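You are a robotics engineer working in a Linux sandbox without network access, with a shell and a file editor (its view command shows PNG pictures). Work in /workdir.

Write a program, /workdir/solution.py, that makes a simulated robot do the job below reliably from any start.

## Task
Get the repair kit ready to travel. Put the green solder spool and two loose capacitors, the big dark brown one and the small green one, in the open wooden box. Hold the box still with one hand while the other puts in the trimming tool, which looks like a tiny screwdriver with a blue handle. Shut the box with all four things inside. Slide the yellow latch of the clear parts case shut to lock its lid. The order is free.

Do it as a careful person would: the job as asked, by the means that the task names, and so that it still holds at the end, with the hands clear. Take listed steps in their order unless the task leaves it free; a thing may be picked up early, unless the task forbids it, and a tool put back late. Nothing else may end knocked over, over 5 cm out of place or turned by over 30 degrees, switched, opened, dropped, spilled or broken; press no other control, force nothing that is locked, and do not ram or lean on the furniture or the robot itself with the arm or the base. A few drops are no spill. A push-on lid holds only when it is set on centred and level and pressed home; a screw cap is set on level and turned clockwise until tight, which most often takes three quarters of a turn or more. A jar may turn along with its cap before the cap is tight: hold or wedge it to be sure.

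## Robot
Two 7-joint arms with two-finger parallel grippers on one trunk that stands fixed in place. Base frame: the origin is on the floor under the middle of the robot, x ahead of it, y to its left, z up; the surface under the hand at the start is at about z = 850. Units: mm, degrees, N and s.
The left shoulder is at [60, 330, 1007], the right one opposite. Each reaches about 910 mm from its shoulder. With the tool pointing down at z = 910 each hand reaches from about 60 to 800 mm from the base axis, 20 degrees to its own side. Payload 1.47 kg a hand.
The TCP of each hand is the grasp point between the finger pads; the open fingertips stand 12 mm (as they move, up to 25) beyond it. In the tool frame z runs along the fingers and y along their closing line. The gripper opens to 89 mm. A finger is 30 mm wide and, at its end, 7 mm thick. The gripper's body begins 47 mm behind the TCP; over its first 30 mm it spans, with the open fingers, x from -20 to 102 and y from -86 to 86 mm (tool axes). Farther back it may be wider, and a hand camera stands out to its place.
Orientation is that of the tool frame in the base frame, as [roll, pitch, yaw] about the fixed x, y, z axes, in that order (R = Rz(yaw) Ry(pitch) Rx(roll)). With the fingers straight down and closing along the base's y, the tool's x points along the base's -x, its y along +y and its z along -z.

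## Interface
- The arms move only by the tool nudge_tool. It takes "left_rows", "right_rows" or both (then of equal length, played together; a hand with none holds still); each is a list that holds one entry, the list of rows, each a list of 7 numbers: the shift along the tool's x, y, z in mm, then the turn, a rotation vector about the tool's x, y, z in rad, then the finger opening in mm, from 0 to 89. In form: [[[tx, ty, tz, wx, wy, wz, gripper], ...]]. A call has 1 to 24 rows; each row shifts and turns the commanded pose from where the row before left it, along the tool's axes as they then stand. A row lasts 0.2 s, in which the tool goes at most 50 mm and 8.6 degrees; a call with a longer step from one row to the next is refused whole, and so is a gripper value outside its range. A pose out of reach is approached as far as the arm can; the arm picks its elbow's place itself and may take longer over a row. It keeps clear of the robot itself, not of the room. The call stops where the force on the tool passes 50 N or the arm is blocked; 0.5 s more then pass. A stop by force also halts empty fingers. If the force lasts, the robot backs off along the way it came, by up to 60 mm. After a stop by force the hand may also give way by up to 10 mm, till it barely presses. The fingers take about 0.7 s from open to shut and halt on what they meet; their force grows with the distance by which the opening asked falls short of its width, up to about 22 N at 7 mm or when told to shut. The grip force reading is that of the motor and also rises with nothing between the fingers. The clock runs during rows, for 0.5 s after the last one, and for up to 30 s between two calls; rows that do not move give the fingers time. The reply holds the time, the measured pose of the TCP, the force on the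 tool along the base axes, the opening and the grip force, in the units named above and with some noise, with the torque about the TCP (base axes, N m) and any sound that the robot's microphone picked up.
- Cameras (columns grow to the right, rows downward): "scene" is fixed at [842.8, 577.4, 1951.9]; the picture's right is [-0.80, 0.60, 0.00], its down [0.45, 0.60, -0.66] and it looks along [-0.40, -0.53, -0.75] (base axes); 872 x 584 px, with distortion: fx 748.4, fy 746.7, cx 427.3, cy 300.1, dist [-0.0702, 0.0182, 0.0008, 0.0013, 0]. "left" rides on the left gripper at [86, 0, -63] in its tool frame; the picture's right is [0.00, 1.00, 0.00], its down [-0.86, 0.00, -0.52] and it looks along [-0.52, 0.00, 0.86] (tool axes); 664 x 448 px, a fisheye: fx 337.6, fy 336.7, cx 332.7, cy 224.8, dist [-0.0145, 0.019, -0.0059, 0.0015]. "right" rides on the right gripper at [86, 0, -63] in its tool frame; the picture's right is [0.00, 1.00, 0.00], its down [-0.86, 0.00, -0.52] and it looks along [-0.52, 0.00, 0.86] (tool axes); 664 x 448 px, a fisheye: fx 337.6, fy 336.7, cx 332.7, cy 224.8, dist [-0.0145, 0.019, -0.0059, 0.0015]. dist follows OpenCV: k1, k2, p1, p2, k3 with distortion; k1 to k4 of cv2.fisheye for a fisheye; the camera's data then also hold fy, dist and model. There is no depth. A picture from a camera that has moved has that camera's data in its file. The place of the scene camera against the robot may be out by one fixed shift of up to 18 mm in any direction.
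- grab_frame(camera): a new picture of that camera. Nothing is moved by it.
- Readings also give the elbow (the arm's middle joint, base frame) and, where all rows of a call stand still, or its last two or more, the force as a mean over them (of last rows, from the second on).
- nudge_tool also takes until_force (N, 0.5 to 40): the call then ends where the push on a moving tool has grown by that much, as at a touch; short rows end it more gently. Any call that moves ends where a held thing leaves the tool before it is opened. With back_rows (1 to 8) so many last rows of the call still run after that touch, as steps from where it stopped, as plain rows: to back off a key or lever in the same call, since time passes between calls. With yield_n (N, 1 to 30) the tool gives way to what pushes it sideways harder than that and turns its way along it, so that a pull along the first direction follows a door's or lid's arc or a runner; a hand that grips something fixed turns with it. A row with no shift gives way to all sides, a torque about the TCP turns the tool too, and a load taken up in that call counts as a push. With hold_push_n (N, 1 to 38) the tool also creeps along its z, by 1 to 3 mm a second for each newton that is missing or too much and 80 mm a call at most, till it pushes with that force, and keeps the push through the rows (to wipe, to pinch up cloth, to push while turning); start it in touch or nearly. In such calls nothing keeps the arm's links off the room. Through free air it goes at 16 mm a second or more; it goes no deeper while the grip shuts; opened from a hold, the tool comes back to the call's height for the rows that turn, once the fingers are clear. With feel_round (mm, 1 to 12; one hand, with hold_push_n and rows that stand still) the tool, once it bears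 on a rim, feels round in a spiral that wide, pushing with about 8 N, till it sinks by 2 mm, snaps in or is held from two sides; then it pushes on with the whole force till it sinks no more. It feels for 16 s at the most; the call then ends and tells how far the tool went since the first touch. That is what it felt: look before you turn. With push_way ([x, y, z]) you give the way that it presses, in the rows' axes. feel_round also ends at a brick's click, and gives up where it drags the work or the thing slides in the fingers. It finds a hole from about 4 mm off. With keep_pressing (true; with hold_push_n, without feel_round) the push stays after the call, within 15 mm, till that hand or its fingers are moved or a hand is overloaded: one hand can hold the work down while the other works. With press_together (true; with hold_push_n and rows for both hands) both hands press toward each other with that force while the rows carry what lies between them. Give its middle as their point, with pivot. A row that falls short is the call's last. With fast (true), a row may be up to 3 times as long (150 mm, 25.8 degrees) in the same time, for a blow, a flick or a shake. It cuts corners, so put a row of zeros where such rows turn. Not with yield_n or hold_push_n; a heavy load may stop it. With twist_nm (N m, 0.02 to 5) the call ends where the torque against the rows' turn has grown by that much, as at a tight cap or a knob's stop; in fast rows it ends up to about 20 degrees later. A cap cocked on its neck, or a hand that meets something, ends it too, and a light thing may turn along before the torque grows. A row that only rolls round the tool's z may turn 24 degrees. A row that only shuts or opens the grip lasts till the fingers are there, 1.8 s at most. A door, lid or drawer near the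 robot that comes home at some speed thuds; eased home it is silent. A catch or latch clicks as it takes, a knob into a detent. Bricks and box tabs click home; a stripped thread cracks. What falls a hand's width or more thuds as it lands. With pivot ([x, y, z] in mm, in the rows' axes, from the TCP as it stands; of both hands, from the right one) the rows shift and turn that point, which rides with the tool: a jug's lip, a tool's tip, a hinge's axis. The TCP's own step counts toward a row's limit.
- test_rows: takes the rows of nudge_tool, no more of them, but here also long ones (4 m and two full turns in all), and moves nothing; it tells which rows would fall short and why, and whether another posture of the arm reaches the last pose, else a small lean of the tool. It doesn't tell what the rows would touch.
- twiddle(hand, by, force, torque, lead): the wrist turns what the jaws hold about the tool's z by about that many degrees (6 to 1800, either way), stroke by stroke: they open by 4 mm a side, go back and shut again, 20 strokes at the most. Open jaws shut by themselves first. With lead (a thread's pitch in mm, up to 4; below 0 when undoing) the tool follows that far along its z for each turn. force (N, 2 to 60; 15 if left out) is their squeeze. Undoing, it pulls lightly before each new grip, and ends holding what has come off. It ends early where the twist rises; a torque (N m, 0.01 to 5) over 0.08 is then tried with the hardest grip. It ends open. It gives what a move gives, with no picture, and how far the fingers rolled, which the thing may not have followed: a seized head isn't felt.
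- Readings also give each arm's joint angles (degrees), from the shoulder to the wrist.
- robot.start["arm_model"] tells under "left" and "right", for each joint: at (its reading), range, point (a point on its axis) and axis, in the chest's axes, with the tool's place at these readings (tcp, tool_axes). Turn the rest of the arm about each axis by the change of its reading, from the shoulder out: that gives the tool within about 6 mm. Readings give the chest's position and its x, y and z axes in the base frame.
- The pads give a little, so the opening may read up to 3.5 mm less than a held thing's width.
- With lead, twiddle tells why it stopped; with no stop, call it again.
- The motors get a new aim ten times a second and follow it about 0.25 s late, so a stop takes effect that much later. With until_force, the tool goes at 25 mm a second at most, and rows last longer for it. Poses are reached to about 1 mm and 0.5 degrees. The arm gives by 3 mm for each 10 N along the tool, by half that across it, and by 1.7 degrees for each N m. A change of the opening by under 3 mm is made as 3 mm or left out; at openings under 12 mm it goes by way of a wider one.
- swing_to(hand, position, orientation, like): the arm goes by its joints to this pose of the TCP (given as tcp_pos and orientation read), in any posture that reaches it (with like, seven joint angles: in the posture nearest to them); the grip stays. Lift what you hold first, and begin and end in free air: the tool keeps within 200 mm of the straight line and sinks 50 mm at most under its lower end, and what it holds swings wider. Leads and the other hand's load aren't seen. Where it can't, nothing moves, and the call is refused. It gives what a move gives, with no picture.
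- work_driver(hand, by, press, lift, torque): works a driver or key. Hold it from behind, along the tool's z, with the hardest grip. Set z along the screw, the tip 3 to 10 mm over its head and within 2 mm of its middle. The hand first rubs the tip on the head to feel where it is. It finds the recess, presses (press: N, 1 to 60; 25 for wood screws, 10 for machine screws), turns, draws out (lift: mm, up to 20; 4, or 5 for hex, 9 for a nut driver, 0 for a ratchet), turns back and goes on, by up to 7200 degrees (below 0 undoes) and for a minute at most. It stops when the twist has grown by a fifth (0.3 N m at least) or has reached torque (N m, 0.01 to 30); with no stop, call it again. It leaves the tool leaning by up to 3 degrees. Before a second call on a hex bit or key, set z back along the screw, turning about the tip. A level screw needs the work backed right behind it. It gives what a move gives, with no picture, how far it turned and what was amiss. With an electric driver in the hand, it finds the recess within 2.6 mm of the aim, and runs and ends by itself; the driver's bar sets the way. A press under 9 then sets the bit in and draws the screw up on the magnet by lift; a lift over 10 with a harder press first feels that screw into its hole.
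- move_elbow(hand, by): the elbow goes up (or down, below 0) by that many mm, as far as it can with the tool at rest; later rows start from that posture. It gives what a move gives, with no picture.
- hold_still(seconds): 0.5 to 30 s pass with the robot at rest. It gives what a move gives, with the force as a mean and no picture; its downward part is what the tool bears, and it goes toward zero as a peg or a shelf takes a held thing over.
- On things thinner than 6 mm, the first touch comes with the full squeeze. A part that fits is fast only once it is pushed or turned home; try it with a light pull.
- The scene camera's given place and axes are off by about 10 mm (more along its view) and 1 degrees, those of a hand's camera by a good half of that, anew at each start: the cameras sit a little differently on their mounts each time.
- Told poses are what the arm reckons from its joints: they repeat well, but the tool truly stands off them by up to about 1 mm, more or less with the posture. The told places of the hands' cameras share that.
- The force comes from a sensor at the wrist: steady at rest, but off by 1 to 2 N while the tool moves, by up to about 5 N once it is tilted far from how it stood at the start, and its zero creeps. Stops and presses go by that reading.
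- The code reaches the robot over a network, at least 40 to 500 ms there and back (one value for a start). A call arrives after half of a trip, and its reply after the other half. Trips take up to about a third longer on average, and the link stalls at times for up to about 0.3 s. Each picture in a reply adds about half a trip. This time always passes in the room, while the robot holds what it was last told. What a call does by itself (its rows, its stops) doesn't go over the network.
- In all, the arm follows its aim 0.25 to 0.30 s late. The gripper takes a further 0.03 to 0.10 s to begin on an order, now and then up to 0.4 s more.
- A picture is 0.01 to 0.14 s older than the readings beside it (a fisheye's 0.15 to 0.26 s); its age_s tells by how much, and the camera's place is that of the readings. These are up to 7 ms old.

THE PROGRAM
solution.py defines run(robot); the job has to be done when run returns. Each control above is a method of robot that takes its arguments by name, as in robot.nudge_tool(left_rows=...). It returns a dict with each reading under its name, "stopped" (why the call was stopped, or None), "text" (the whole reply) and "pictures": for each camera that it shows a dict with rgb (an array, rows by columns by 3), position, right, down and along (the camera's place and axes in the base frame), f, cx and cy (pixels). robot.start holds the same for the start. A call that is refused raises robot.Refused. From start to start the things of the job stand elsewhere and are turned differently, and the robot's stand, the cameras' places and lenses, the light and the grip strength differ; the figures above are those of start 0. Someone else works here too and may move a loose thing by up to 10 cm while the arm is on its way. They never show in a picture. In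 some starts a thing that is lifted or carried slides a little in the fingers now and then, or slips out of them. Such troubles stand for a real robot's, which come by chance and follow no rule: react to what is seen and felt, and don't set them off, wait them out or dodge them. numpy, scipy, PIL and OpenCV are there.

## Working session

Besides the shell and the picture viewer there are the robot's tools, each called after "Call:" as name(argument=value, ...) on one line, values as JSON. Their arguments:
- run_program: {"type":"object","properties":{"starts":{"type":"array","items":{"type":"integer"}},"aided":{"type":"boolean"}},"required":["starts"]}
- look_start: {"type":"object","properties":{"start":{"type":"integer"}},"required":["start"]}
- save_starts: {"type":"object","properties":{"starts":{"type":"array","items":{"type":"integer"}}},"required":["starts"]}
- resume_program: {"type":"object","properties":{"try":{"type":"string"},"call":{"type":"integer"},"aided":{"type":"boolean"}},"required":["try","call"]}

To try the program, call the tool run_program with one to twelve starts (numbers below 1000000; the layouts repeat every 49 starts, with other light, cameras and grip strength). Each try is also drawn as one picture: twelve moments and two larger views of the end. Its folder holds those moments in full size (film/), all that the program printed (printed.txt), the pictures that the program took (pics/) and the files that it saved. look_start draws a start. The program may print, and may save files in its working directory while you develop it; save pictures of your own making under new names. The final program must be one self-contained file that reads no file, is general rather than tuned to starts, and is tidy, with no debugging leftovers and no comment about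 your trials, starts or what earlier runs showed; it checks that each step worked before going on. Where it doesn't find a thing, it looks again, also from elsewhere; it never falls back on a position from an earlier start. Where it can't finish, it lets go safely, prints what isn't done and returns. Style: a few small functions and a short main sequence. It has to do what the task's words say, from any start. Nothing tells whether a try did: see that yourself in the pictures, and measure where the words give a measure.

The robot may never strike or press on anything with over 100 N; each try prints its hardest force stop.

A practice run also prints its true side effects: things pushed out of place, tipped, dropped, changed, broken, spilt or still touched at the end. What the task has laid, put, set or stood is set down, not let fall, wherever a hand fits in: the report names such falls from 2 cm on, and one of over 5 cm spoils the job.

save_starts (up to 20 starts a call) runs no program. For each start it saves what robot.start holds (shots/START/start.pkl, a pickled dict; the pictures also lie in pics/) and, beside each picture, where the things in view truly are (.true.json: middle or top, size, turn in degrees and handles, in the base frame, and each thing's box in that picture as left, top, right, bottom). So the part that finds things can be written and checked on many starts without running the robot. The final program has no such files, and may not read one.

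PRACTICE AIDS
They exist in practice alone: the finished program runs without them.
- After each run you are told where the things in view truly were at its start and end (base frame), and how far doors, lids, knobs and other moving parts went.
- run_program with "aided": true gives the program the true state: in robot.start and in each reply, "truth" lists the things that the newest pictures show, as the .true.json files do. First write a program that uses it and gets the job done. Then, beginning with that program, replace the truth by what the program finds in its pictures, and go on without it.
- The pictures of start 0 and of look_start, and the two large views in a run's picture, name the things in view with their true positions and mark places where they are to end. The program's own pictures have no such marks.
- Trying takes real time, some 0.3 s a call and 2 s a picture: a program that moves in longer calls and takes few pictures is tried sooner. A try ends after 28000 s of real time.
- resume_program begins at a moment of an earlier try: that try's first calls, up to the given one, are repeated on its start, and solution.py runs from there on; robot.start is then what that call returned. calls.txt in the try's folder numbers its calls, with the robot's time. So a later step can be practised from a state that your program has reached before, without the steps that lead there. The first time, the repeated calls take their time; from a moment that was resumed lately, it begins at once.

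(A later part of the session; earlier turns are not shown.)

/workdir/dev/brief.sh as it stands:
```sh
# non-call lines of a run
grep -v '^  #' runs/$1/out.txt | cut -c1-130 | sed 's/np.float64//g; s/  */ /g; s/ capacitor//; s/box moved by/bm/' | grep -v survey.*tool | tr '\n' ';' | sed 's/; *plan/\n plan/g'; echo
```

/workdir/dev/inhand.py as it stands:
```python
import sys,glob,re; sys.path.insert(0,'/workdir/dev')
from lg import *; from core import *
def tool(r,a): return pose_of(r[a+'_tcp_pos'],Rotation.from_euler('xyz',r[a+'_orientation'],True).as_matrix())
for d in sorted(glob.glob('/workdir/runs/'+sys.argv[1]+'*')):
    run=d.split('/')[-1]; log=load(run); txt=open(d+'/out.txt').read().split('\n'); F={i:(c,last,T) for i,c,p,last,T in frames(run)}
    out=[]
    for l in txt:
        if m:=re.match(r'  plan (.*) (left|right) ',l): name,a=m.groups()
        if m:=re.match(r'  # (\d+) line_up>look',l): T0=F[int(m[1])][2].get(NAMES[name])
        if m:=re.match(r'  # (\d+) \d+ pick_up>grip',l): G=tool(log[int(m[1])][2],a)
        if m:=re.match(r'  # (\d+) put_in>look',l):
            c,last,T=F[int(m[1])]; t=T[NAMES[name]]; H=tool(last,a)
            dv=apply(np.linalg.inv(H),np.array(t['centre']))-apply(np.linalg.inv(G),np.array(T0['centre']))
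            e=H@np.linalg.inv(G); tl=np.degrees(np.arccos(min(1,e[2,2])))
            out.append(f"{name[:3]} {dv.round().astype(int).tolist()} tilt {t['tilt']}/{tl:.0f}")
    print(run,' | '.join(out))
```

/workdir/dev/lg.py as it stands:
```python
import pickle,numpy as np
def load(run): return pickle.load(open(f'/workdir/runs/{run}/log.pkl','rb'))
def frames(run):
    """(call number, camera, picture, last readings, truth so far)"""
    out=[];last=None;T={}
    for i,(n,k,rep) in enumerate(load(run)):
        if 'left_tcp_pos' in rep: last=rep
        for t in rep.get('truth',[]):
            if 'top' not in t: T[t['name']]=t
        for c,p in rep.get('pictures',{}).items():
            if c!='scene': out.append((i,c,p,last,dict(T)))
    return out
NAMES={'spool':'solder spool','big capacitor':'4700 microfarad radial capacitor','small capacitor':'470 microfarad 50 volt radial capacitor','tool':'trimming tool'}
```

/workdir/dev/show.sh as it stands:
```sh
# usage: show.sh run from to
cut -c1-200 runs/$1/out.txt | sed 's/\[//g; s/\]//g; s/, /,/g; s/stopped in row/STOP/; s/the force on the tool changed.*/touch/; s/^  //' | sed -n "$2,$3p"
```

Call:
run_program(starts=[10,12,13,14,15,16,17,18], aided=true)

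```text
start 10: the program ran to its end; ended at 330 s after 164 calls; force stops 0; side effects: none; picture: runs/016_start10/film.png
truly, at the start (base frame, mm): solder spool middle [340.0, -114.0, 861.0], turned -78.0 degrees; wooden box top [388.0, 208.0, 860.0], turned 28.0 degrees; 4700 microfarad radial capacitor middle [247.0, -97.0, 859.0], turned 67.0 degrees; wooden box middle [388.0, 208.0, 873.0], turned 28.0 degrees; 470 microfarad 50 volt radial capacitor middle [236.0, -219.0, 856.0], turned -54.0 degrees; trimming tool middle [404.0, -271.0, 854.0], turned 35.0 degrees; wooden box lid middle [332.0, 177.0, 942.0], turned to 105.0 degrees (shut 0.0, open 105.0); case latch middle [624.0, -249.0, 907.0], slid to 0.0 (shut 12.0, open 0.0); 680 microfarad radial capacitor middle [536.0, -338.0, 860.0], turned -134.0 degrees; 680 microfarad radial capacitor middle [541.0, -351.0, 859.0], turned -134.0 degrees; 680 microfarad radial capacitor middle [555.0, -360.0, 859.0], turned 128.0 degrees; 680 microfarad radial capacitor middle [528.0, -329.0, 856.0], turned -134.0 degrees; 680 microfarad radial capacitor middle [567.0, -329.0, 856.0], turned 80.0 degrees; 680 microfarad radial capacitor middle [541.0, -362.0, 860.0], turned 128.0 degrees; 680 microfarad radial capacitor middle [577.0, -339.0, 856.0], turned 80.0 degrees; 680 microfarad radial capacitor middle [534.0, -375.0, 860.0], turned 96.0 degrees
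truly, at the end (base frame, mm): solder spool middle [367.0, 223.0, 871.0], turned 5.0 degrees; wooden box top [388.0, 207.0, 860.0], turned 28.0 degrees; 4700 microfarad radial capacitor middle [385.0, 170.0, 869.0], turned -157.0 degrees; wooden box middle [388.0, 207.0, 873.0], turned 28.0 degrees; 470 microfarad 50 volt radial capacitor middle [433.0, 188.0, 869.0], turned 7.0 degrees; trimming tool middle [410.0, 198.0, 864.0], turned 112.0 degrees; wooden box lid middle [388.0, 207.0, 900.0], turned to -0.0 degrees (shut 0.0, open 105.0); case latch middle [639.0, -252.0, 907.0], slid to 12.5 (shut 12.0, open 0.0); tester cover middle [514.0, 622.0, 920.0], turned to -0.0 degrees (shut 0.0, open 100.0); empty label core middle [350.0, -360.0, 863.0], turned -90.0 degrees; tester start key middle [508.0, 535.0, 902.0], slid to -0.0 (shut 0.0, open 2.0); tester switch middle [505.0, 487.0, 908.0], slid to 0.0 (shut 0.0, open 14.0); tester dial middle [568.0, 525.0, 909.0], turned to 0.0 degrees (shut 0.0, open 120.0); capacitor tester middle [560.0, 560.0, 900.0], turned -90.0 degrees
truly, parts that move: wooden box lid turns from 0 (shut) to 105 (open) degrees: 105 at the start, -0 to 105 on the way, -0 at the end; case latch slides from 12 (shut) to 0 (open) mm: 0 at the start, 0 to 12.5 on the way, 12.5 at the end; tester cover turns from 0 (shut) to 100 (open) degrees: -0 at the start, -0 to -0 on the way, -0 at the end; tester start key slides from 0 (shut) to 2 (open) mm: -0 at the start, -0 to -0 on the way, -0 at the end; tester switch slides from 0 (shut) to 14 (open) mm: 0 at the start, 0 to 0 on the way, 0 at the end; parts scale tare button slides from 0 (shut) to 2 (open) mm: -0 at the start, -0 to -0 on the way, -0 at the end; tester dial turns from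 0 (shut) to 120 (open) degrees: 0 at the start, 0 to 0 on the way, 0 at the end; parts case lid turns from 0 (shut) to 180 (open) degrees: -0 at the start, -0 to -0 on the way, -0 at the end
pack: no way to get the big capacitor into the box
The repair kit is ready to travel.
cpu 28 calls 165

start 12: the program ran to its end; ended at 291 s after 163 calls; force stops 0; side effects: none; picture: runs/016_start12/film.png
truly, at the start (base frame, mm): solder spool middle [259.0, 34.0, 861.0], turned 149.0 degrees; wooden box top [271.0, 175.0, 860.0], turned 171.0 degrees; 4700 microfarad radial capacitor middle [226.0, -235.0, 859.0], turned -166.0 degrees; wooden box middle [271.0, 175.0, 873.0], turned 171.0 degrees; 470 microfarad 50 volt radial capacitor middle [331.0, 14.0, 856.0], turned 113.0 degrees; trimming tool middle [367.0, -228.0, 854.0], turned 71.0 degrees; wooden box lid middle [334.0, 166.0, 942.0], turned to 105.0 degrees (shut 0.0, open 105.0); case latch middle [574.0, -249.0, 907.0], slid to 0.0 (shut 12.0, open 0.0); 1000 microfarad axial capacitor middle [460.0, 3.0, 858.0], turned 33.0 degrees; 1000 microfarad axial capacitor middle [428.0, -15.0, 862.0], turned 22.0 degrees; 1000 microfarad axial capacitor middle [492.0, 26.0, 860.0], turned 29.0 degrees; 1000 microfarad axial capacitor middle [471.0, -11.0, 857.0], turned 30.0 degrees; 1000 microfarad axial capacitor middle [439.0, -28.0, 857.0], turned -160.0 degrees; 1000 microfarad axial capacitor middle [495.0, 0.0, 858.0], turned -20.0 degrees; 1000 microfarad axial capacitor middle [450.0, -84.0, 857.0], turned -14.0 degrees; 1000 microfarad axial capacitor middle [473.0, -119.0, 857.0], turned -26.0 degrees
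truly, at the end (base frame, mm): wooden box top [272.0, 176.0, 860.0], turned 172.0 degrees; wooden box middle [272.0, 176.0, 873.0], turned 172.0 degrees; wooden box lid middle [271.0, 176.0, 900.0], turned to -0.0 degrees (shut 0.0, open 105.0); case latch middle [589.0, -252.0, 907.0], slid to 12.5 (shut 12.0, open 0.0); tester cover middle [464.0, 622.0, 920.0], turned to -0.0 degrees (shut 0.0, open 100.0); tester start key middle [458.0, 535.0, 902.0], slid to -0.0 (shut 0.0, open 2.0); tester switch middle [455.0, 487.0, 908.0], slid to 0.0 (shut 0.0, open 14.0); empty label core middle [300.0, -360.0, 863.0], turned -90.0 degrees; parts scale tare button middle [439.0, 745.0, 869.0], slid to -0.0 (shut 0.0, open 2.0); tester dial middle [518.0, 525.0, 909.0], turned to 0.0 degrees (shut 0.0, open 120.0); capacitor tester middle [510.0, 560.0, 900.0], turned -90.0 degrees; 680 microfarad radial capacitor middle [447.0, -361.0, 856.0], turned 121.0 degrees; 680 microfarad radial capacitor middle [472.0, -377.0, 859.0], turned 94.0 degrees; stock sheet middle [549.0, -630.0, 850.0], its own corners [[431.0, -492.0, 851.0], [459.0, -788.0, 850.0], [668.0, -768.0, 851.0], [640.0, -473.0, 850.0]], 100% lying open; 680 microfarad radial capacitor middle [484.0, -375.0, 860.0], turned 96.0 degrees; 680 microfarad radial capacitor middle [461.0, -347.0, 858.0], turned 98.0 degrees
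truly, parts that move: wooden box lid turns from 0 (shut) to 105 (open) degrees: 105 at the start, -0 to 105 on the way, -0 at the end; case latch slides from 12 (shut) to 0 (open) mm: 0 at the start, 0 to 12.5 on the way, 12.5 at the end; tester cover turns from 0 (shut) to 100 (open) degrees: -0 at the start, -0 to -0 on the way, -0 at the end; tester start key slides from 0 (shut) to 2 (open) mm: -0 at the start, -0 to -0 on the way, -0 at the end; tester switch slides from 0 (shut) to 14 (open) mm: 0 at the start, 0 to 0 on the way, 0 at the end; parts scale tare button slides from 0 (shut) to 2 (open) mm: -0 at the start, -0 to -0 on the way, -0 at the end; tester dial turns from 0 (shut) to 120 (open) degrees: 0 at the start, 0 to 0 on the way, 0 at the end; parts case lid turns from 0 (shut) to 180 (open) degrees: -0 at the start, -0 to -0 on the way, -0 at the end
close_box: the right hand did not get there (None)
The repair kit is ready to travel.
cpu 28 calls 164

start 13: the program ran to its end; ended at 335 s after 159 calls; force stops 0; side effects: none; picture: runs/016_start13/film.png
truly, at the start (base frame, mm): solder spool middle [298.0, -33.0, 861.0], turned -170.0 degrees; wooden box top [339.0, 173.0, 860.0], turned 161.0 degrees; 4700 microfarad radial capacitor middle [221.0, -51.0, 859.0], turned 93.0 degrees; wooden box middle [339.0, 173.0, 873.0], turned 161.0 degrees; 470 microfarad 50 volt radial capacitor middle [345.0, -262.0, 856.0], turned 132.0 degrees; trimming tool middle [387.0, -166.0, 854.0], turned 50.0 degrees; wooden box lid middle [399.0, 152.0, 942.0], turned to 105.0 degrees (shut 0.0, open 105.0); case latch middle [574.0, -199.0, 907.0], slid to 0.0 (shut 12.0, open 0.0); 1000 microfarad axial capacitor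 middle [473.0, -69.0, 857.0], turned -26.0 degrees; 1000 microfarad axial capacitor middle [450.0, -34.0, 857.0], turned -14.0 degrees; film capacitor middle [486.0, -144.0, 854.0], turned -136.0 degrees; 1000 microfarad axial capacitor middle [492.0, -85.0, 860.0], turned 46.0 degrees; 1000 microfarad axial capacitor middle [476.0, -54.0, 860.0], turned 157.0 degrees; 1000 microfarad axial capacitor middle [448.0, -14.0, 858.0], turned -14.0 degrees; 1000 microfarad axial capacitor middle [506.0, -91.0, 858.0], turned 52.0 degrees; 1000 microfarad axial capacitor middle [425.0, 2.0, 857.0], turned -27.0 degrees
truly, at the end (base frame, mm): wooden box top [340.0, 173.0, 860.0], turned 161.0 degrees; wooden box middle [340.0, 173.0, 873.0], turned 161.0 degrees; wooden box lid middle [340.0, 173.0, 900.0], turned to -0.0 degrees (shut 0.0, open 105.0); case latch middle [588.0, -202.0, 907.0], slid to 12.5 (shut 12.0, open 0.0); tester switch middle [455.0, 537.0, 908.0], slid to 0.0 (shut 0.0, open 14.0); tester start key middle [458.0, 585.0, 902.0], slid to -0.0 (shut 0.0, open 2.0); tester cover middle [464.0, 672.0, 920.0], turned to -0.0 degrees (shut 0.0, open 100.0); tester dial middle [518.0, 575.0, 909.0], turned to 0.0 degrees (shut 0.0, open 120.0); parts scale tare button middle [439.0, 795.0, 869.0], slid to -0.0 (shut 0.0, open 2.0); capacitor tester middle [510.0, 610.0, 900.0], turned -90.0 degrees; empty label core middle [300.0, -310.0, 863.0], turned -90.0 degrees; stock sheet middle [549.0, -580.0, 850.0], its own corners [[431.0, -443.0, 851.0], [459.0, -738.0, 850.0], [668.0, -718.0, 851.0], [640.0, -423.0, 850.0]], 100% lying open
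truly, parts that move: wooden box lid turns from 0 (shut) to 105 (open) degrees: 105 at the start, -0 to 105 on the way, -0 at the end; case latch slides from 12 (shut) to 0 (open) mm: 0 at the start, 0 to 12.5 on the way, 12.5 at the end; tester switch slides from 0 (shut) to 14 (open) mm: 0 at the start, 0 to 0 on the way, 0 at the end; tester start key slides from 0 (shut) to 2 (open) mm: -0 at the start, -0 to -0 on the way, -0 at the end; tester cover turns from 0 (shut) to 100 (open) degrees: -0 at the start, -0 to -0 on the way, -0 at the end; tester dial turns from 0 (shut) to 120 (open) degrees: 0 at the start, 0 to 0 on the way, 0 at the end; parts scale tare button slides from 0 (shut) to 2 (open) mm: -0 at the start, -0 to -0 on the way, -0 at the end; parts case lid turns from 0 (shut) to 180 (open) degrees: -0 at the start, -0 to -0 on the way, -0 at the end
close_box: the right hand did not get there (None)
The repair kit is ready to travel.
cpu 27 calls 160

start 14: the program ran to its end; ended at 51 s after 49 calls; force stops 0; side effects: none; picture: runs/016_start14/film.png
truly, at the start (base frame, mm): solder spool middle [328.0, -191.0, 861.0], turned 151.0 degrees; wooden box top [327.0, 221.0, 860.0], turned -72.0 degrees; 4700 microfarad radial capacitor middle [193.0, 89.0, 859.0], turned 42.0 degrees; wooden box middle [327.0, 221.0, 873.0], turned -72.0 degrees; 470 microfarad 50 volt radial capacitor middle [350.0, -63.0, 856.0], turned 22.0 degrees; trimming tool middle [181.0, -24.0, 854.0], turned -73.0 degrees; wooden box lid middle [307.0, 282.0, 942.0], turned to 105.0 degrees (shut 0.0, open 105.0); case latch middle [574.0, -199.0, 907.0], slid to 0.0 (shut 12.0, open 0.0); 680 microfarad radial capacitor middle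 [529.0, -314.0, 856.0], turned 48.0 degrees; 680 microfarad radial capacitor middle [518.0, -354.0, 856.0], turned -118.0 degrees; 680 microfarad radial capacitor middle [505.0, -310.0, 859.0], turned 128.0 degrees; 680 microfarad radial capacitor middle [491.0, -312.0, 860.0], turned 128.0 degrees; 680 microfarad radial capacitor middle [527.0, -289.0, 856.0], turned 80.0 degrees; 680 microfarad radial capacitor middle [494.0, -344.0, 856.0], turned -142.0 degrees; 680 microfarad radial capacitor middle [484.0, -325.0, 860.0], turned 96.0 degrees; 680 microfarad radial capacitor middle [517.0, -279.0, 856.0], turned 80.0 degrees
truly, at the end (base frame, mm): solder spool middle [328.0, -191.0, 861.0], turned 151.0 degrees; wooden box top [327.0, 221.0, 860.0], turned -72.0 degrees; 4700 microfarad radial capacitor middle [193.0, 89.0, 859.0], turned 42.0 degrees; wooden box middle [327.0, 221.0, 873.0], turned -72.0 degrees; 470 microfarad 50 volt radial capacitor middle [350.0, -63.0, 856.0], turned 22.0 degrees; trimming tool middle [181.0, -24.0, 854.0], turned -73.0 degrees; wooden box lid middle [307.0, 282.0, 942.0], turned to 105.0 degrees (shut 0.0, open 105.0); case latch middle [574.0, -199.0, 907.0], slid to 0.0 (shut 12.0, open 0.0); 680 microfarad radial capacitor middle [484.0, -325.0, 860.0], turned 96.0 degrees; 680 microfarad radial capacitor middle [472.0, -327.0, 859.0], turned 94.0 degrees; 680 microfarad radial capacitor middle [490.0, -361.0, 856.0], turned -150.0 degrees; 680 microfarad radial capacitor middle [447.0, -311.0, 856.0], turned 121.0 degrees; 680 microfarad radial capacitor middle [494.0, -344.0, 856.0], turned -142.0 degrees; 680 microfarad radial capacitor middle [491.0, -312.0, 860.0], turned 128.0 degrees; 680 microfarad radial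 capacitor middle [518.0, -354.0, 856.0], turned -118.0 degrees; 680 microfarad radial capacitor middle [476.0, -301.0, 856.0], turned 97.0 degrees
truly, parts that move: wooden box lid turns from 0 (shut) to 105 (open) degrees: 105 at the start, 105 to 105 on the way, 105 at the end; case latch slides from 12 (shut) to 0 (open) mm: 0 at the start, 0 to 0 on the way, 0 at the end
lock_case: the right hand did not get there (None)
lock_case: the right hand did not get there (None)
free_hands: the right hand did not get there (None)
free_hands: the right hand did not get there (None)
free_hands: the right hand did not get there (None)
free_hands: the right hand did not get there (None)
Not done: the tool is not in the box; the spool is not in the box; the big capacitor is not in the box; the small capacitor is not in the box; the box is not shut; the parts case is not locked
cpu 2 calls 50

start 15: the program ran to its end; ended at 495 s after 255 calls; force stops 0; side effects: none; picture: runs/016_start15/film.png
truly, at the start (base frame, mm): solder spool middle [357.0, 49.0, 861.0], turned -85.0 degrees; wooden box top [348.0, 196.0, 860.0], turned 136.0 degrees; 4700 microfarad radial capacitor middle [282.0, -39.0, 859.0], turned 55.0 degrees; wooden box middle [348.0, 196.0, 873.0], turned 136.0 degrees; 470 microfarad 50 volt radial capacitor middle [415.0, -262.0, 856.0], turned -126.0 degrees; trimming tool middle [434.0, -360.0, 854.0], turned -60.0 degrees; wooden box lid middle [394.0, 151.0, 942.0], turned to 105.0 degrees (shut 0.0, open 105.0); case latch middle [624.0, -199.0, 907.0], slid to 0.0 (shut 12.0, open 0.0); 1000 microfarad axial capacitor middle [478.0, 35.0, 862.0], turned 22.0 degrees; 1000 microfarad axial capacitor middle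 [510.0, 53.0, 858.0], turned 33.0 degrees; 1000 microfarad axial capacitor middle [489.0, 22.0, 857.0], turned -160.0 degrees; 1000 microfarad axial capacitor middle [475.0, 2.0, 857.0], turned -27.0 degrees; 1000 microfarad axial capacitor middle [521.0, 39.0, 857.0], turned 30.0 degrees; 1000 microfarad axial capacitor middle [542.0, 76.0, 860.0], turned 29.0 degrees; 1000 microfarad axial capacitor middle [511.0, 12.0, 857.0], turned 44.0 degrees; 1000 microfarad axial capacitor middle [545.0, 50.0, 858.0], turned -20.0 degrees
truly, at the end (base frame, mm): wooden box top [349.0, 194.0, 860.0], turned 136.0 degrees; wooden box middle [349.0, 194.0, 873.0], turned 136.0 degrees; wooden box lid middle [349.0, 195.0, 900.0], turned to -0.0 degrees (shut 0.0, open 105.0); case latch middle [639.0, -202.0, 907.0], slid to 12.5 (shut 12.0, open 0.0); tester switch middle [505.0, 537.0, 908.0], slid to 0.0 (shut 0.0, open 14.0); tester start key middle [508.0, 585.0, 902.0], slid to -0.0 (shut 0.0, open 2.0); tester cover middle [514.0, 672.0, 920.0], turned to -0.0 degrees (shut 0.0, open 100.0); empty label core middle [350.0, -310.0, 863.0], turned -90.0 degrees; tester dial middle [568.0, 575.0, 909.0], turned to 0.0 degrees (shut 0.0, open 120.0); parts scale tare button middle [489.0, 795.0, 869.0], slid to -0.0 (shut 0.0, open 2.0); capacitor tester middle [560.0, 610.0, 900.0], turned -90.0 degrees
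truly, parts that move: wooden box lid turns from 0 (shut) to 105 (open) degrees: 105 at the start, -0 to 105 on the way, -0 at the end; case latch slides from 12 (shut) to 0 (open) mm: 0 at the start, 0 to 12.5 on the way, 12.5 at the end; tester switch slides from 0 (shut) to 14 (open) mm: 0 at the start, 0 to 0 on the way, 0 at the end; tester start key slides from 0 (shut) to 2 (open) mm: -0 at the start, -0 to -0 on the way, -0 at the end; tester cover turns from 0 (shut) to 100 (open) degrees: -0 at the start, -0 to -0 on the way, -0 at the end; tester dial turns from 0 (shut) to 120 (open) degrees: 0 at the start, 0 to 0 on the way, 0 at the end; parts scale tare button slides from 0 (shut) to 2 (open) mm: -0 at the start, -0 to -0 on the way, -0 at the end; parts case lid turns from 0 (shut) to 180 (open) degrees: -0 at the start, -0 to -0 on the way, -0 at the end
pack: the big capacitor did not go down into the box
pack: the big capacitor did not go down into the box
close_box: the right hand did not get there (None)
The repair kit is ready to travel.
cpu 52 calls 256

start 16: the program ran to its end; ended at 434 s after 183 calls; force stops 0; side effects: none; picture: runs/016_start16/film.png
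truly, at the start (base frame, mm): solder spool middle [385.0, -144.0, 861.0], turned 139.0 degrees; wooden box top [298.0, 89.0, 860.0], turned 153.0 degrees; 4700 microfarad radial capacitor middle [376.0, -209.0, 859.0], turned 166.0 degrees; wooden box middle [298.0, 89.0, 873.0], turned 153.0 degrees; 470 microfarad 50 volt radial capacitor middle [235.0, -228.0, 856.0], turned 132.0 degrees; trimming tool middle [330.0, -217.0, 854.0], turned -89.0 degrees; wooden box lid middle [355.0, 60.0, 942.0], turned to 105.0 degrees (shut 0.0, open 105.0); case latch middle [624.0, -249.0, 907.0], slid to 0.0 (shut 12.0, open 0.0); empty label core middle [350.0, -360.0, 863.0], turned -90.0 degrees; 680 microfarad radial capacitor middle [501.0, -340.0, 856.0], turned -95.0 degrees; 1000 microfarad axial capacitor middle [478.0, -15.0, 862.0], turned 22.0 degrees; 680 microfarad radial capacitor middle [517.0, -332.0, 856.0], turned -82.0 degrees; 1000 microfarad axial capacitor middle [510.0, 3.0, 858.0], turned 33.0 degrees; 1000 microfarad axial capacitor middle [489.0, -28.0, 857.0], turned -160.0 degrees; 680 microfarad radial capacitor middle [511.0, -347.0, 858.0], turned 98.0 degrees; 1000 microfarad axial capacitor middle [475.0, -48.0, 857.0], turned -27.0 degrees
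truly, at the end (base frame, mm): wooden box top [299.0, 89.0, 860.0], turned 153.0 degrees; wooden box middle [299.0, 89.0, 873.0], turned 153.0 degrees; wooden box lid middle [299.0, 89.0, 900.0], turned to -0.0 degrees (shut 0.0, open 105.0); case latch middle [640.0, -252.0, 907.0], slid to 12.5 (shut 12.0, open 0.0); tester cover middle [514.0, 622.0, 920.0], turned to -0.0 degrees (shut 0.0, open 100.0); empty label core middle [350.0, -360.0, 863.0], turned -90.0 degrees; tester start key middle [508.0, 535.0, 902.0], slid to -0.0 (shut 0.0, open 2.0); tester switch middle [505.0, 487.0, 908.0], slid to 0.0 (shut 0.0, open 14.0); parts scale tare button middle [489.0, 745.0, 869.0], slid to -0.0 (shut 0.0, open 2.0); tester dial middle [568.0, 525.0, 909.0], turned to 0.0 degrees (shut 0.0, open 120.0); capacitor tester middle [560.0, 560.0, 900.0], turned -90.0 degrees
truly, parts that move: wooden box lid turns from 0 (shut) to 105 (open) degrees: 105 at the start, -0 to 105 on the way, -0 at the end; case latch slides from 12 (shut) to 0 (open) mm: 0 at the start, 0 to 12.5 on the way, 12.5 at the end; tester cover turns from 0 (shut) to 100 (open) degrees: -0 at the start, -0 to -0 on the way, -0 at the end; tester start key slides from 0 (shut) to 2 (open) mm: -0 at the start, -0 to -0 on the way, -0 at the end; tester switch slides from 0 (shut) to 14 (open) mm: 0 at the start, 0 to 0 on the way, 0 at the end; parts scale tare button slides from 0 (shut) to 2 (open) mm: -0 at the start, -0 to -0 on the way, -0 at the end; tester dial turns from 0 (shut) to 120 (open) degrees: 0 at the start, 0 to 0 on the way, 0 at the end; parts case lid turns from 0 (shut) to 180 (open) degrees: -0 at the start, -0 to -0 on the way, -0 at the end
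pack: no way to get the big capacitor into the box
close_box: the right hand did not get there (None)
The repair kit is ready to travel.
cpu 42 calls 184

start 17: the program ran to its end; ended at 364 s after 155 calls; force stops 0; side effects: none; picture: runs/016_start17/film.png
truly, at the start (base frame, mm): solder spool middle [449.0, -66.0, 861.0], turned 78.0 degrees; wooden box top [379.0, 375.0, 860.0], turned -120.0 degrees; 4700 microfarad radial capacitor middle [389.0, 44.0, 859.0], turned 147.0 degrees; wooden box middle [379.0, 375.0, 873.0], turned -120.0 degrees; 470 microfarad 50 volt radial capacitor middle [403.0, -29.0, 856.0], turned 88.0 degrees; trimming tool middle [341.0, -217.0, 854.0], turned 95.0 degrees; wooden box lid middle [411.0, 431.0, 942.0], turned to 105.0 degrees (shut 0.0, open 105.0); case latch middle [674.0, -199.0, 907.0], slid to 0.0 (shut 12.0, open 0.0); 1000 microfarad axial capacitor middle [525.0, 2.0, 857.0], turned -27.0 degrees; 1000 microfarad axial capacitor middle [550.0, -34.0, 857.0], turned -14.0 degrees; 1000 microfarad axial capacitor middle [548.0, -14.0, 858.0], turned -14.0 degrees; 1000 microfarad axial capacitor middle [528.0, 35.0, 862.0], turned 22.0 degrees; 1000 microfarad axial capacitor middle [539.0, 22.0, 857.0], turned -160.0 degrees; 1000 microfarad axial capacitor middle [573.0, -69.0, 857.0], turned -26.0 degrees; 1000 microfarad axial capacitor middle [576.0, -54.0, 860.0], turned 157.0 degrees; 1000 microfarad axial capacitor middle [561.0, 12.0, 857.0], turned 44.0 degrees
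truly, at the end (base frame, mm): solder spool middle [408.0, 373.0, 871.0], turned 3.0 degrees; wooden box top [382.0, 375.0, 860.0], turned -119.0 degrees; 4700 microfarad radial capacitor middle [366.0, 407.0, 869.0], turned 52.0 degrees; wooden box middle [382.0, 375.0, 873.0], turned -119.0 degrees; 470 microfarad 50 volt radial capacitor middle [342.0, 375.0, 874.0], turned 55.0 degrees; trimming tool middle [363.0, 373.0, 864.0], turned -35.0 degrees; wooden box lid middle [382.0, 375.0, 900.0], turned to -0.0 degrees (shut 0.0, open 105.0); case latch middle [688.0, -202.0, 907.0], slid to 12.5 (shut 12.0, open 0.0); tester switch middle [555.0, 537.0, 908.0], slid to 0.0 (shut 0.0, open 14.0); tester start key middle [558.0, 585.0, 902.0], slid to -0.0 (shut 0.0, open 2.0); tester cover middle [564.0, 672.0, 920.0], turned to -0.0 degrees (shut 0.0, open 100.0); empty label core middle [400.0, -310.0, 863.0], turned -90.0 degrees
truly, parts that move: wooden box lid turns from 0 (shut) to 105 (open) degrees: 105 at the start, -0 to 105 on the way, -0 at the end; case latch slides from 12 (shut) to 0 (open) mm: 0 at the start, 0 to 12.5 on the way, 12.5 at the end; tester switch slides from 0 (shut) to 14 (open) mm: 0 at the start, 0 to 0 on the way, 0 at the end; tester start key slides from 0 (shut) to 2 (open) mm: -0 at the start, -0 to -0 on the way, -0 at the end; tester cover turns from 0 (shut) to 100 (open) degrees: -0 at the start, -0 to -0 on the way, -0 at the end; tester dial turns from 0 (shut) to 120 (open) degrees: 0 at the start, 0 to 0 on the way, 0 at the end; printer switch slides from 0 (shut) to 14 (open) mm: 0 at the start, 0 to 0 on the way, 0 at the end; parts scale tare button slides from 0 (shut) to 2 (open) mm: -0 at the start, -0 to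 -0 on the way, -0 at the end
The repair kit is ready to travel.
cpu 66 calls 156

start 18: the program ran to its end; ended at 310 s after 162 calls; force stops 0; side effects: none; picture: runs/016_start18/film.png
truly, at the start (base frame, mm): solder spool middle [449.0, -21.0, 861.0], turned -163.0 degrees; wooden box top [385.0, 123.0, 860.0], turned -51.0 degrees; 4700 microfarad radial capacitor middle [345.0, -60.0, 859.0], turned -101.0 degrees; wooden box middle [385.0, 123.0, 873.0], turned -51.0 degrees; 470 microfarad 50 volt radial capacitor middle [461.0, -227.0, 856.0], turned 4.0 degrees; trimming tool middle [337.0, -279.0, 854.0], turned 68.0 degrees; wooden box lid middle [344.0, 172.0, 942.0], turned to 105.0 degrees (shut 0.0, open 105.0); case latch middle [674.0, -199.0, 907.0], slid to 0.0 (shut 12.0, open 0.0); empty label core middle [400.0, -310.0, 863.0], turned -90.0 degrees; 680 microfarad radial capacitor middle [551.0, -290.0, 856.0], turned -95.0 degrees; 1000 microfarad axial capacitor middle [528.0, 35.0, 862.0], turned 22.0 degrees; 680 microfarad radial capacitor middle [567.0, -282.0, 856.0], turned -82.0 degrees; 680 microfarad radial capacitor middle [561.0, -297.0, 858.0], turned 98.0 degrees; 1000 microfarad axial capacitor middle [525.0, 2.0, 857.0], turned -27.0 degrees; 680 microfarad radial capacitor middle [547.0, -311.0, 856.0], turned 121.0 degrees; 1000 microfarad axial capacitor middle [539.0, 22.0, 857.0], turned -160.0 degrees
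truly, at the end (base frame, mm): solder spool middle [396.0, 142.0, 871.0], turned -175.0 degrees; wooden box top [386.0, 122.0, 860.0], turned -51.0 degrees; 4700 microfarad radial capacitor middle [353.0, 108.0, 869.0], turned -53.0 degrees; wooden box middle [386.0, 122.0, 873.0], turned -51.0 degrees; 470 microfarad 50 volt radial capacitor middle [376.0, 75.0, 868.0], turned -54.0 degrees; trimming tool middle [381.0, 100.0, 864.0], turned 33.0 degrees; wooden box lid middle [386.0, 121.0, 900.0], turned to -0.0 degrees (shut 0.0, open 105.0); case latch middle [688.0, -201.0, 907.0], slid to 12.5 (shut 12.0, open 0.0); tester switch middle [555.0, 537.0, 908.0], slid to 0.0 (shut 0.0, open 14.0); tester start key middle [558.0, 585.0, 902.0], slid to -0.0 (shut 0.0, open 2.0); empty label core middle [400.0, -310.0, 863.0], turned -90.0 degrees
truly, parts that move: wooden box lid turns from 0 (shut) to 105 (open) degrees: 105 at the start, -0 to 105 on the way, -0 at the end; case latch slides from 12 (shut) to 0 (open) mm: 0 at the start, 0 to 12.5 on the way, 12.5 at the end; tester switch slides from 0 (shut) to 14 (open) mm: 0 at the start, 0 to 0 on the way, 0 at the end; tester start key slides from 0 (shut) to 2 (open) mm: -0 at the start, -0 to -0 on the way, -0 at the end; tester cover turns from 0 (shut) to 100 (open) degrees: -0 at the start, -0 to -0 on the way, -0 at the end; parts case lid turns from 0 (shut) to 180 (open) degrees: -0 at the start, -0 to -0 on the way, -0 at the end
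pack: no way to get the big capacitor into the box
The repair kit is ready to travel.
cpu 28 calls 163
```

```bash
cd /workdir; sh dev/show.sh 016_start14 1 5 | cut -c1-200; grep -B3 -A2 "close_box: the right" runs/016_start12/out.txt | cut -c1-170;  grep -B2 "close_box: the right" runs/016_start1[356]/out.txt | cut -c20-190; sh dev/brief.sh 016_start15 | cut -c1-330; python3 dev/inhand.py 016; grep -c thud runs/016_*/out.txt | tr '\n' ' '
```

```text
# 1 4 travel>swing l 199.8,600.4,1120.5 F 0.5,0.0,0.2 w 88.9 q -60,-32,-2,121,-1,91,-61 
# 2 7 park>travel r 448.8,-407.7,1103.0 F 0.0,0.1,0.0 w 88.9 q -48,94,156,100,-78,155,-175 
# 3 8 park>travel r 447.5,-408.2,1102.9 F 0.2,0.0,0.0 w 88.9 q -49,94,156,101,-78,155,-176 
pack: the right hand did not get there (None)
# 4 9 park>travel r 447.5,-408.1,1102.9 F 0.1,0.0,0.0 w 88.9 q -49,94,156,101,-78,155,-176 
  # 118 213 shut_lid>touch r [358.0, 190.2, 1006.0] F [-0.3, 0.3, 0.1] w 28.6 q [53, 18, 3, 90, 12, 65, -29] 
  # 119 219 close_box>shut_lid r [260.3, 205.2, 980.2] F [-0.4, 0.2, -0.8] w 40.5 q [71, 9, 5, 109, -28, 50, 8] 
  # 120 220 close_box>shut_lid r [251.4, 206.1, 970.5] F [-0.3, 0.1, -0.6] w 40.5 q [73, 10, 5, 111, -35, 50, 14] 
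close_box: the right hand did not get there (None)
  # 121 221 free_hands r [251.4, 206.1, 970.4] F [-0.2, 0.0, -0.5] w 43.5 q [73, 10, 5, 111, -35, 50, 14] 
  # 122 224 park>travel r [251.1, 206.0, 1119.6] F [-0.1, 0.1, -0.4] w 43.5 q [73, 6, 8, 92, -28, 71, 3]  heard: thud
t.txt-  # 115 250 close_box>shut_lid r [302.1, 216.5, 920.6] F [0.3, 1.5, 0.5] w 43.3 q [46, 24, 35, 102, -53, 60, 32] 
t.txt-  # 116 252 close_box>shut_lid r [302.1, 216.5, 920.6] F [0.3, 1.4, 0.3] w 43.3 q [46, 24, 35, 102, -53, 60, 32] 
t.txt:close_box: the right hand did not get there (None)

t.txt-  # 208 401 close_box>shut_lid r [331.1, 252.1, 919.7] F [0.1, -0.6, -0.1] w 43.2 q [73, 54, 5, 46, -30, 96, 32] 
t.txt-  # 209 403 close_box>shut_lid r [318.3, 263.2, 948.6] F [0.3, -0.4, -0.1] w 43.2 q [77, 64, 1, 24, -28, 107, 26] 
t.txt:close_box: the right hand did not get there (None)

t.txt-  # 138 332 close_box>shut_lid r [268.0, 137.9, 921.4] F [0.1, 0.2, 0.2] w 43.2 q [56, 17, 24, 106, -37, 72, 34] 
t.txt-  # 139 334 close_box>shut_lid r [268.1, 137.9, 921.4] F [0.0, 0.2, 0.1] w 43.2 q [56, 17, 24, 106, -37, 72, 34] 
t.txt:close_box: the right hand did not get there (None)
 survey 210 ((0.92), 496) {'spo': (355.0, 48.0, 50), 'big': (280.0, -42.0, 55), 'sma': (417.0, -260.0, 57), 'too': (425
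 plan tool right True [ 0. -0. -57.] [11. 36. 10.] [[-0.0, 0.6, -0.8], [43.8, -46.1, 58.2]]; seen tool [ 425.1 -345.8] -59 off 1.3 0 doubt 0.043 (np.float32(-0.32), 4); bm [-0.7 -2.7] -0.2 ((0.93), 227); bm [1.3 2.6] 0.3 ((0.95), 234); down tool [10.7 35.1 9.3] -83
 plan spool left True [ 10. -0. -56.] [-12. -22. 10.] None; seen spool [357.8 47.6] 140 off 2.7 0 doubt 0.031 ; bm [-0.8 -1.4] -0.3 ((0.93), 210); down spool [-12. -21.7 13.4] -178
 plan big left True [ 0. 0. -57.] [-16. 31. 12.] None; seen big [279.1 -43.8] 55 off 2.1 0 doubt 0.04 ; bm [-0.1 0. ] 0.5 ((0.96), 224); down big [-16.5 31. 34.6] -176;pack: the big did not go down into the box; survey 210 ((0.92), 532) {'big': (281.0, -42.0, 55), 'sma': (417.0, -260.0, 57), 'box': (348.0, 195.0, 136), 'lat': (6
 plan big left True [ 10. -0. -56.] [-15. 35. 10.] None; seen big [279.4 -43.5] 55 off 2.4 0 doubt 0.047 ; bm [-0.8 -0.8] 0.1 ((0.94), 245); down big [-14.9 35.1 37.4] -179;pack: the big did not go down into the box; survey 210 ((0.92), 536) {'big': (281.0, -42.0, 55), 'sma': (417.0, -260.0, 57), 'box': (348.0, 194.0, 136), 'lat
 plan big left True [ 0. -0. -57.] [-16. 30. 11.] None; seen big [280.6 -42.9] 55 off 0.9 0 doubt 0.038 ; bm [ 0. -1.3] 0.0 ((0.96), 234); down big [-15.5 30.3 10.9] 180
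 plan small right True [ 0. -0. -57.] [20. 38. 23.] None; seen small [ 415.5 -260.5] -125 off 1.2 -2 doubt 0.033 ; bm [-0.6 1.2] 0.3 ((0.93), 183); down small [20.5 37.5 18.2] 179; bm [0.7 0.3] -0.6 ((0.92), 142);close_box: the right hand did not get there (None); survey 210 ((0.93), 311) {'box': (348.0, 195.0, -44), 'lat': (626
016_start10 too [0, 0, 0] tilt 1/1 | spo [0, -1, 0] tilt 4/4 | big [0, 2, 0] tilt 4/3 | sma [1, 1, 0] tilt 0/0
016_start12 too [0, 2, 0] tilt 0/0 | spo [1, 1, 3] tilt 3/3 | big [0, 0, 0] tilt 5/1 | sma [1, -1, 1] tilt 0/0
016_start13 too [0, -1, 0] tilt 0/0 | spo [0, 0, 0] tilt 5/5 | big [-1, 0, 0] tilt 7/4 | sma [-1, -2, 0] tilt 1/0
016_start14 
016_start15 too [0, -1, -1] tilt 0/0 | spo [2, 0, 4] tilt 0/0 | big [0, 0, 0] tilt 6/5 | big [1, 0, 0] tilt 1/0 | big [1, 0, 0] tilt 5/4 | sma [-1, 0, 0] tilt 1/0
016_start16 too [-1, 0, -1] tilt 1/1 | spo [1, 0, 0] tilt 4/4 | big [0, 0, 2] tilt 5/6 | sma [0, 1, -1] tilt 2/0
016_start17 too [0, 1, 0] tilt 1/1 | spo [0, 0, 0] tilt 3/3 | big [0, 1, 0] tilt 6/6 | sma [0, 0, 0] tilt 0/0
016_start18 too [1, -1, 1] tilt 2/0 | spo [0, 1, 0] tilt 4/4 | big [0, 0, 0] tilt 5/4 | sma [0, -1, 0] tilt 0/0
runs/016_start10/out.txt:1 runs/016_start12/out.txt:1 runs/016_start13/out.txt:0 runs/016_start14/out.txt:0 runs/016_start15/out.txt:0 runs/016_start16/out.txt:0 runs/016_start17/out.txt:1 runs/016_start18/out.txt:0 
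```

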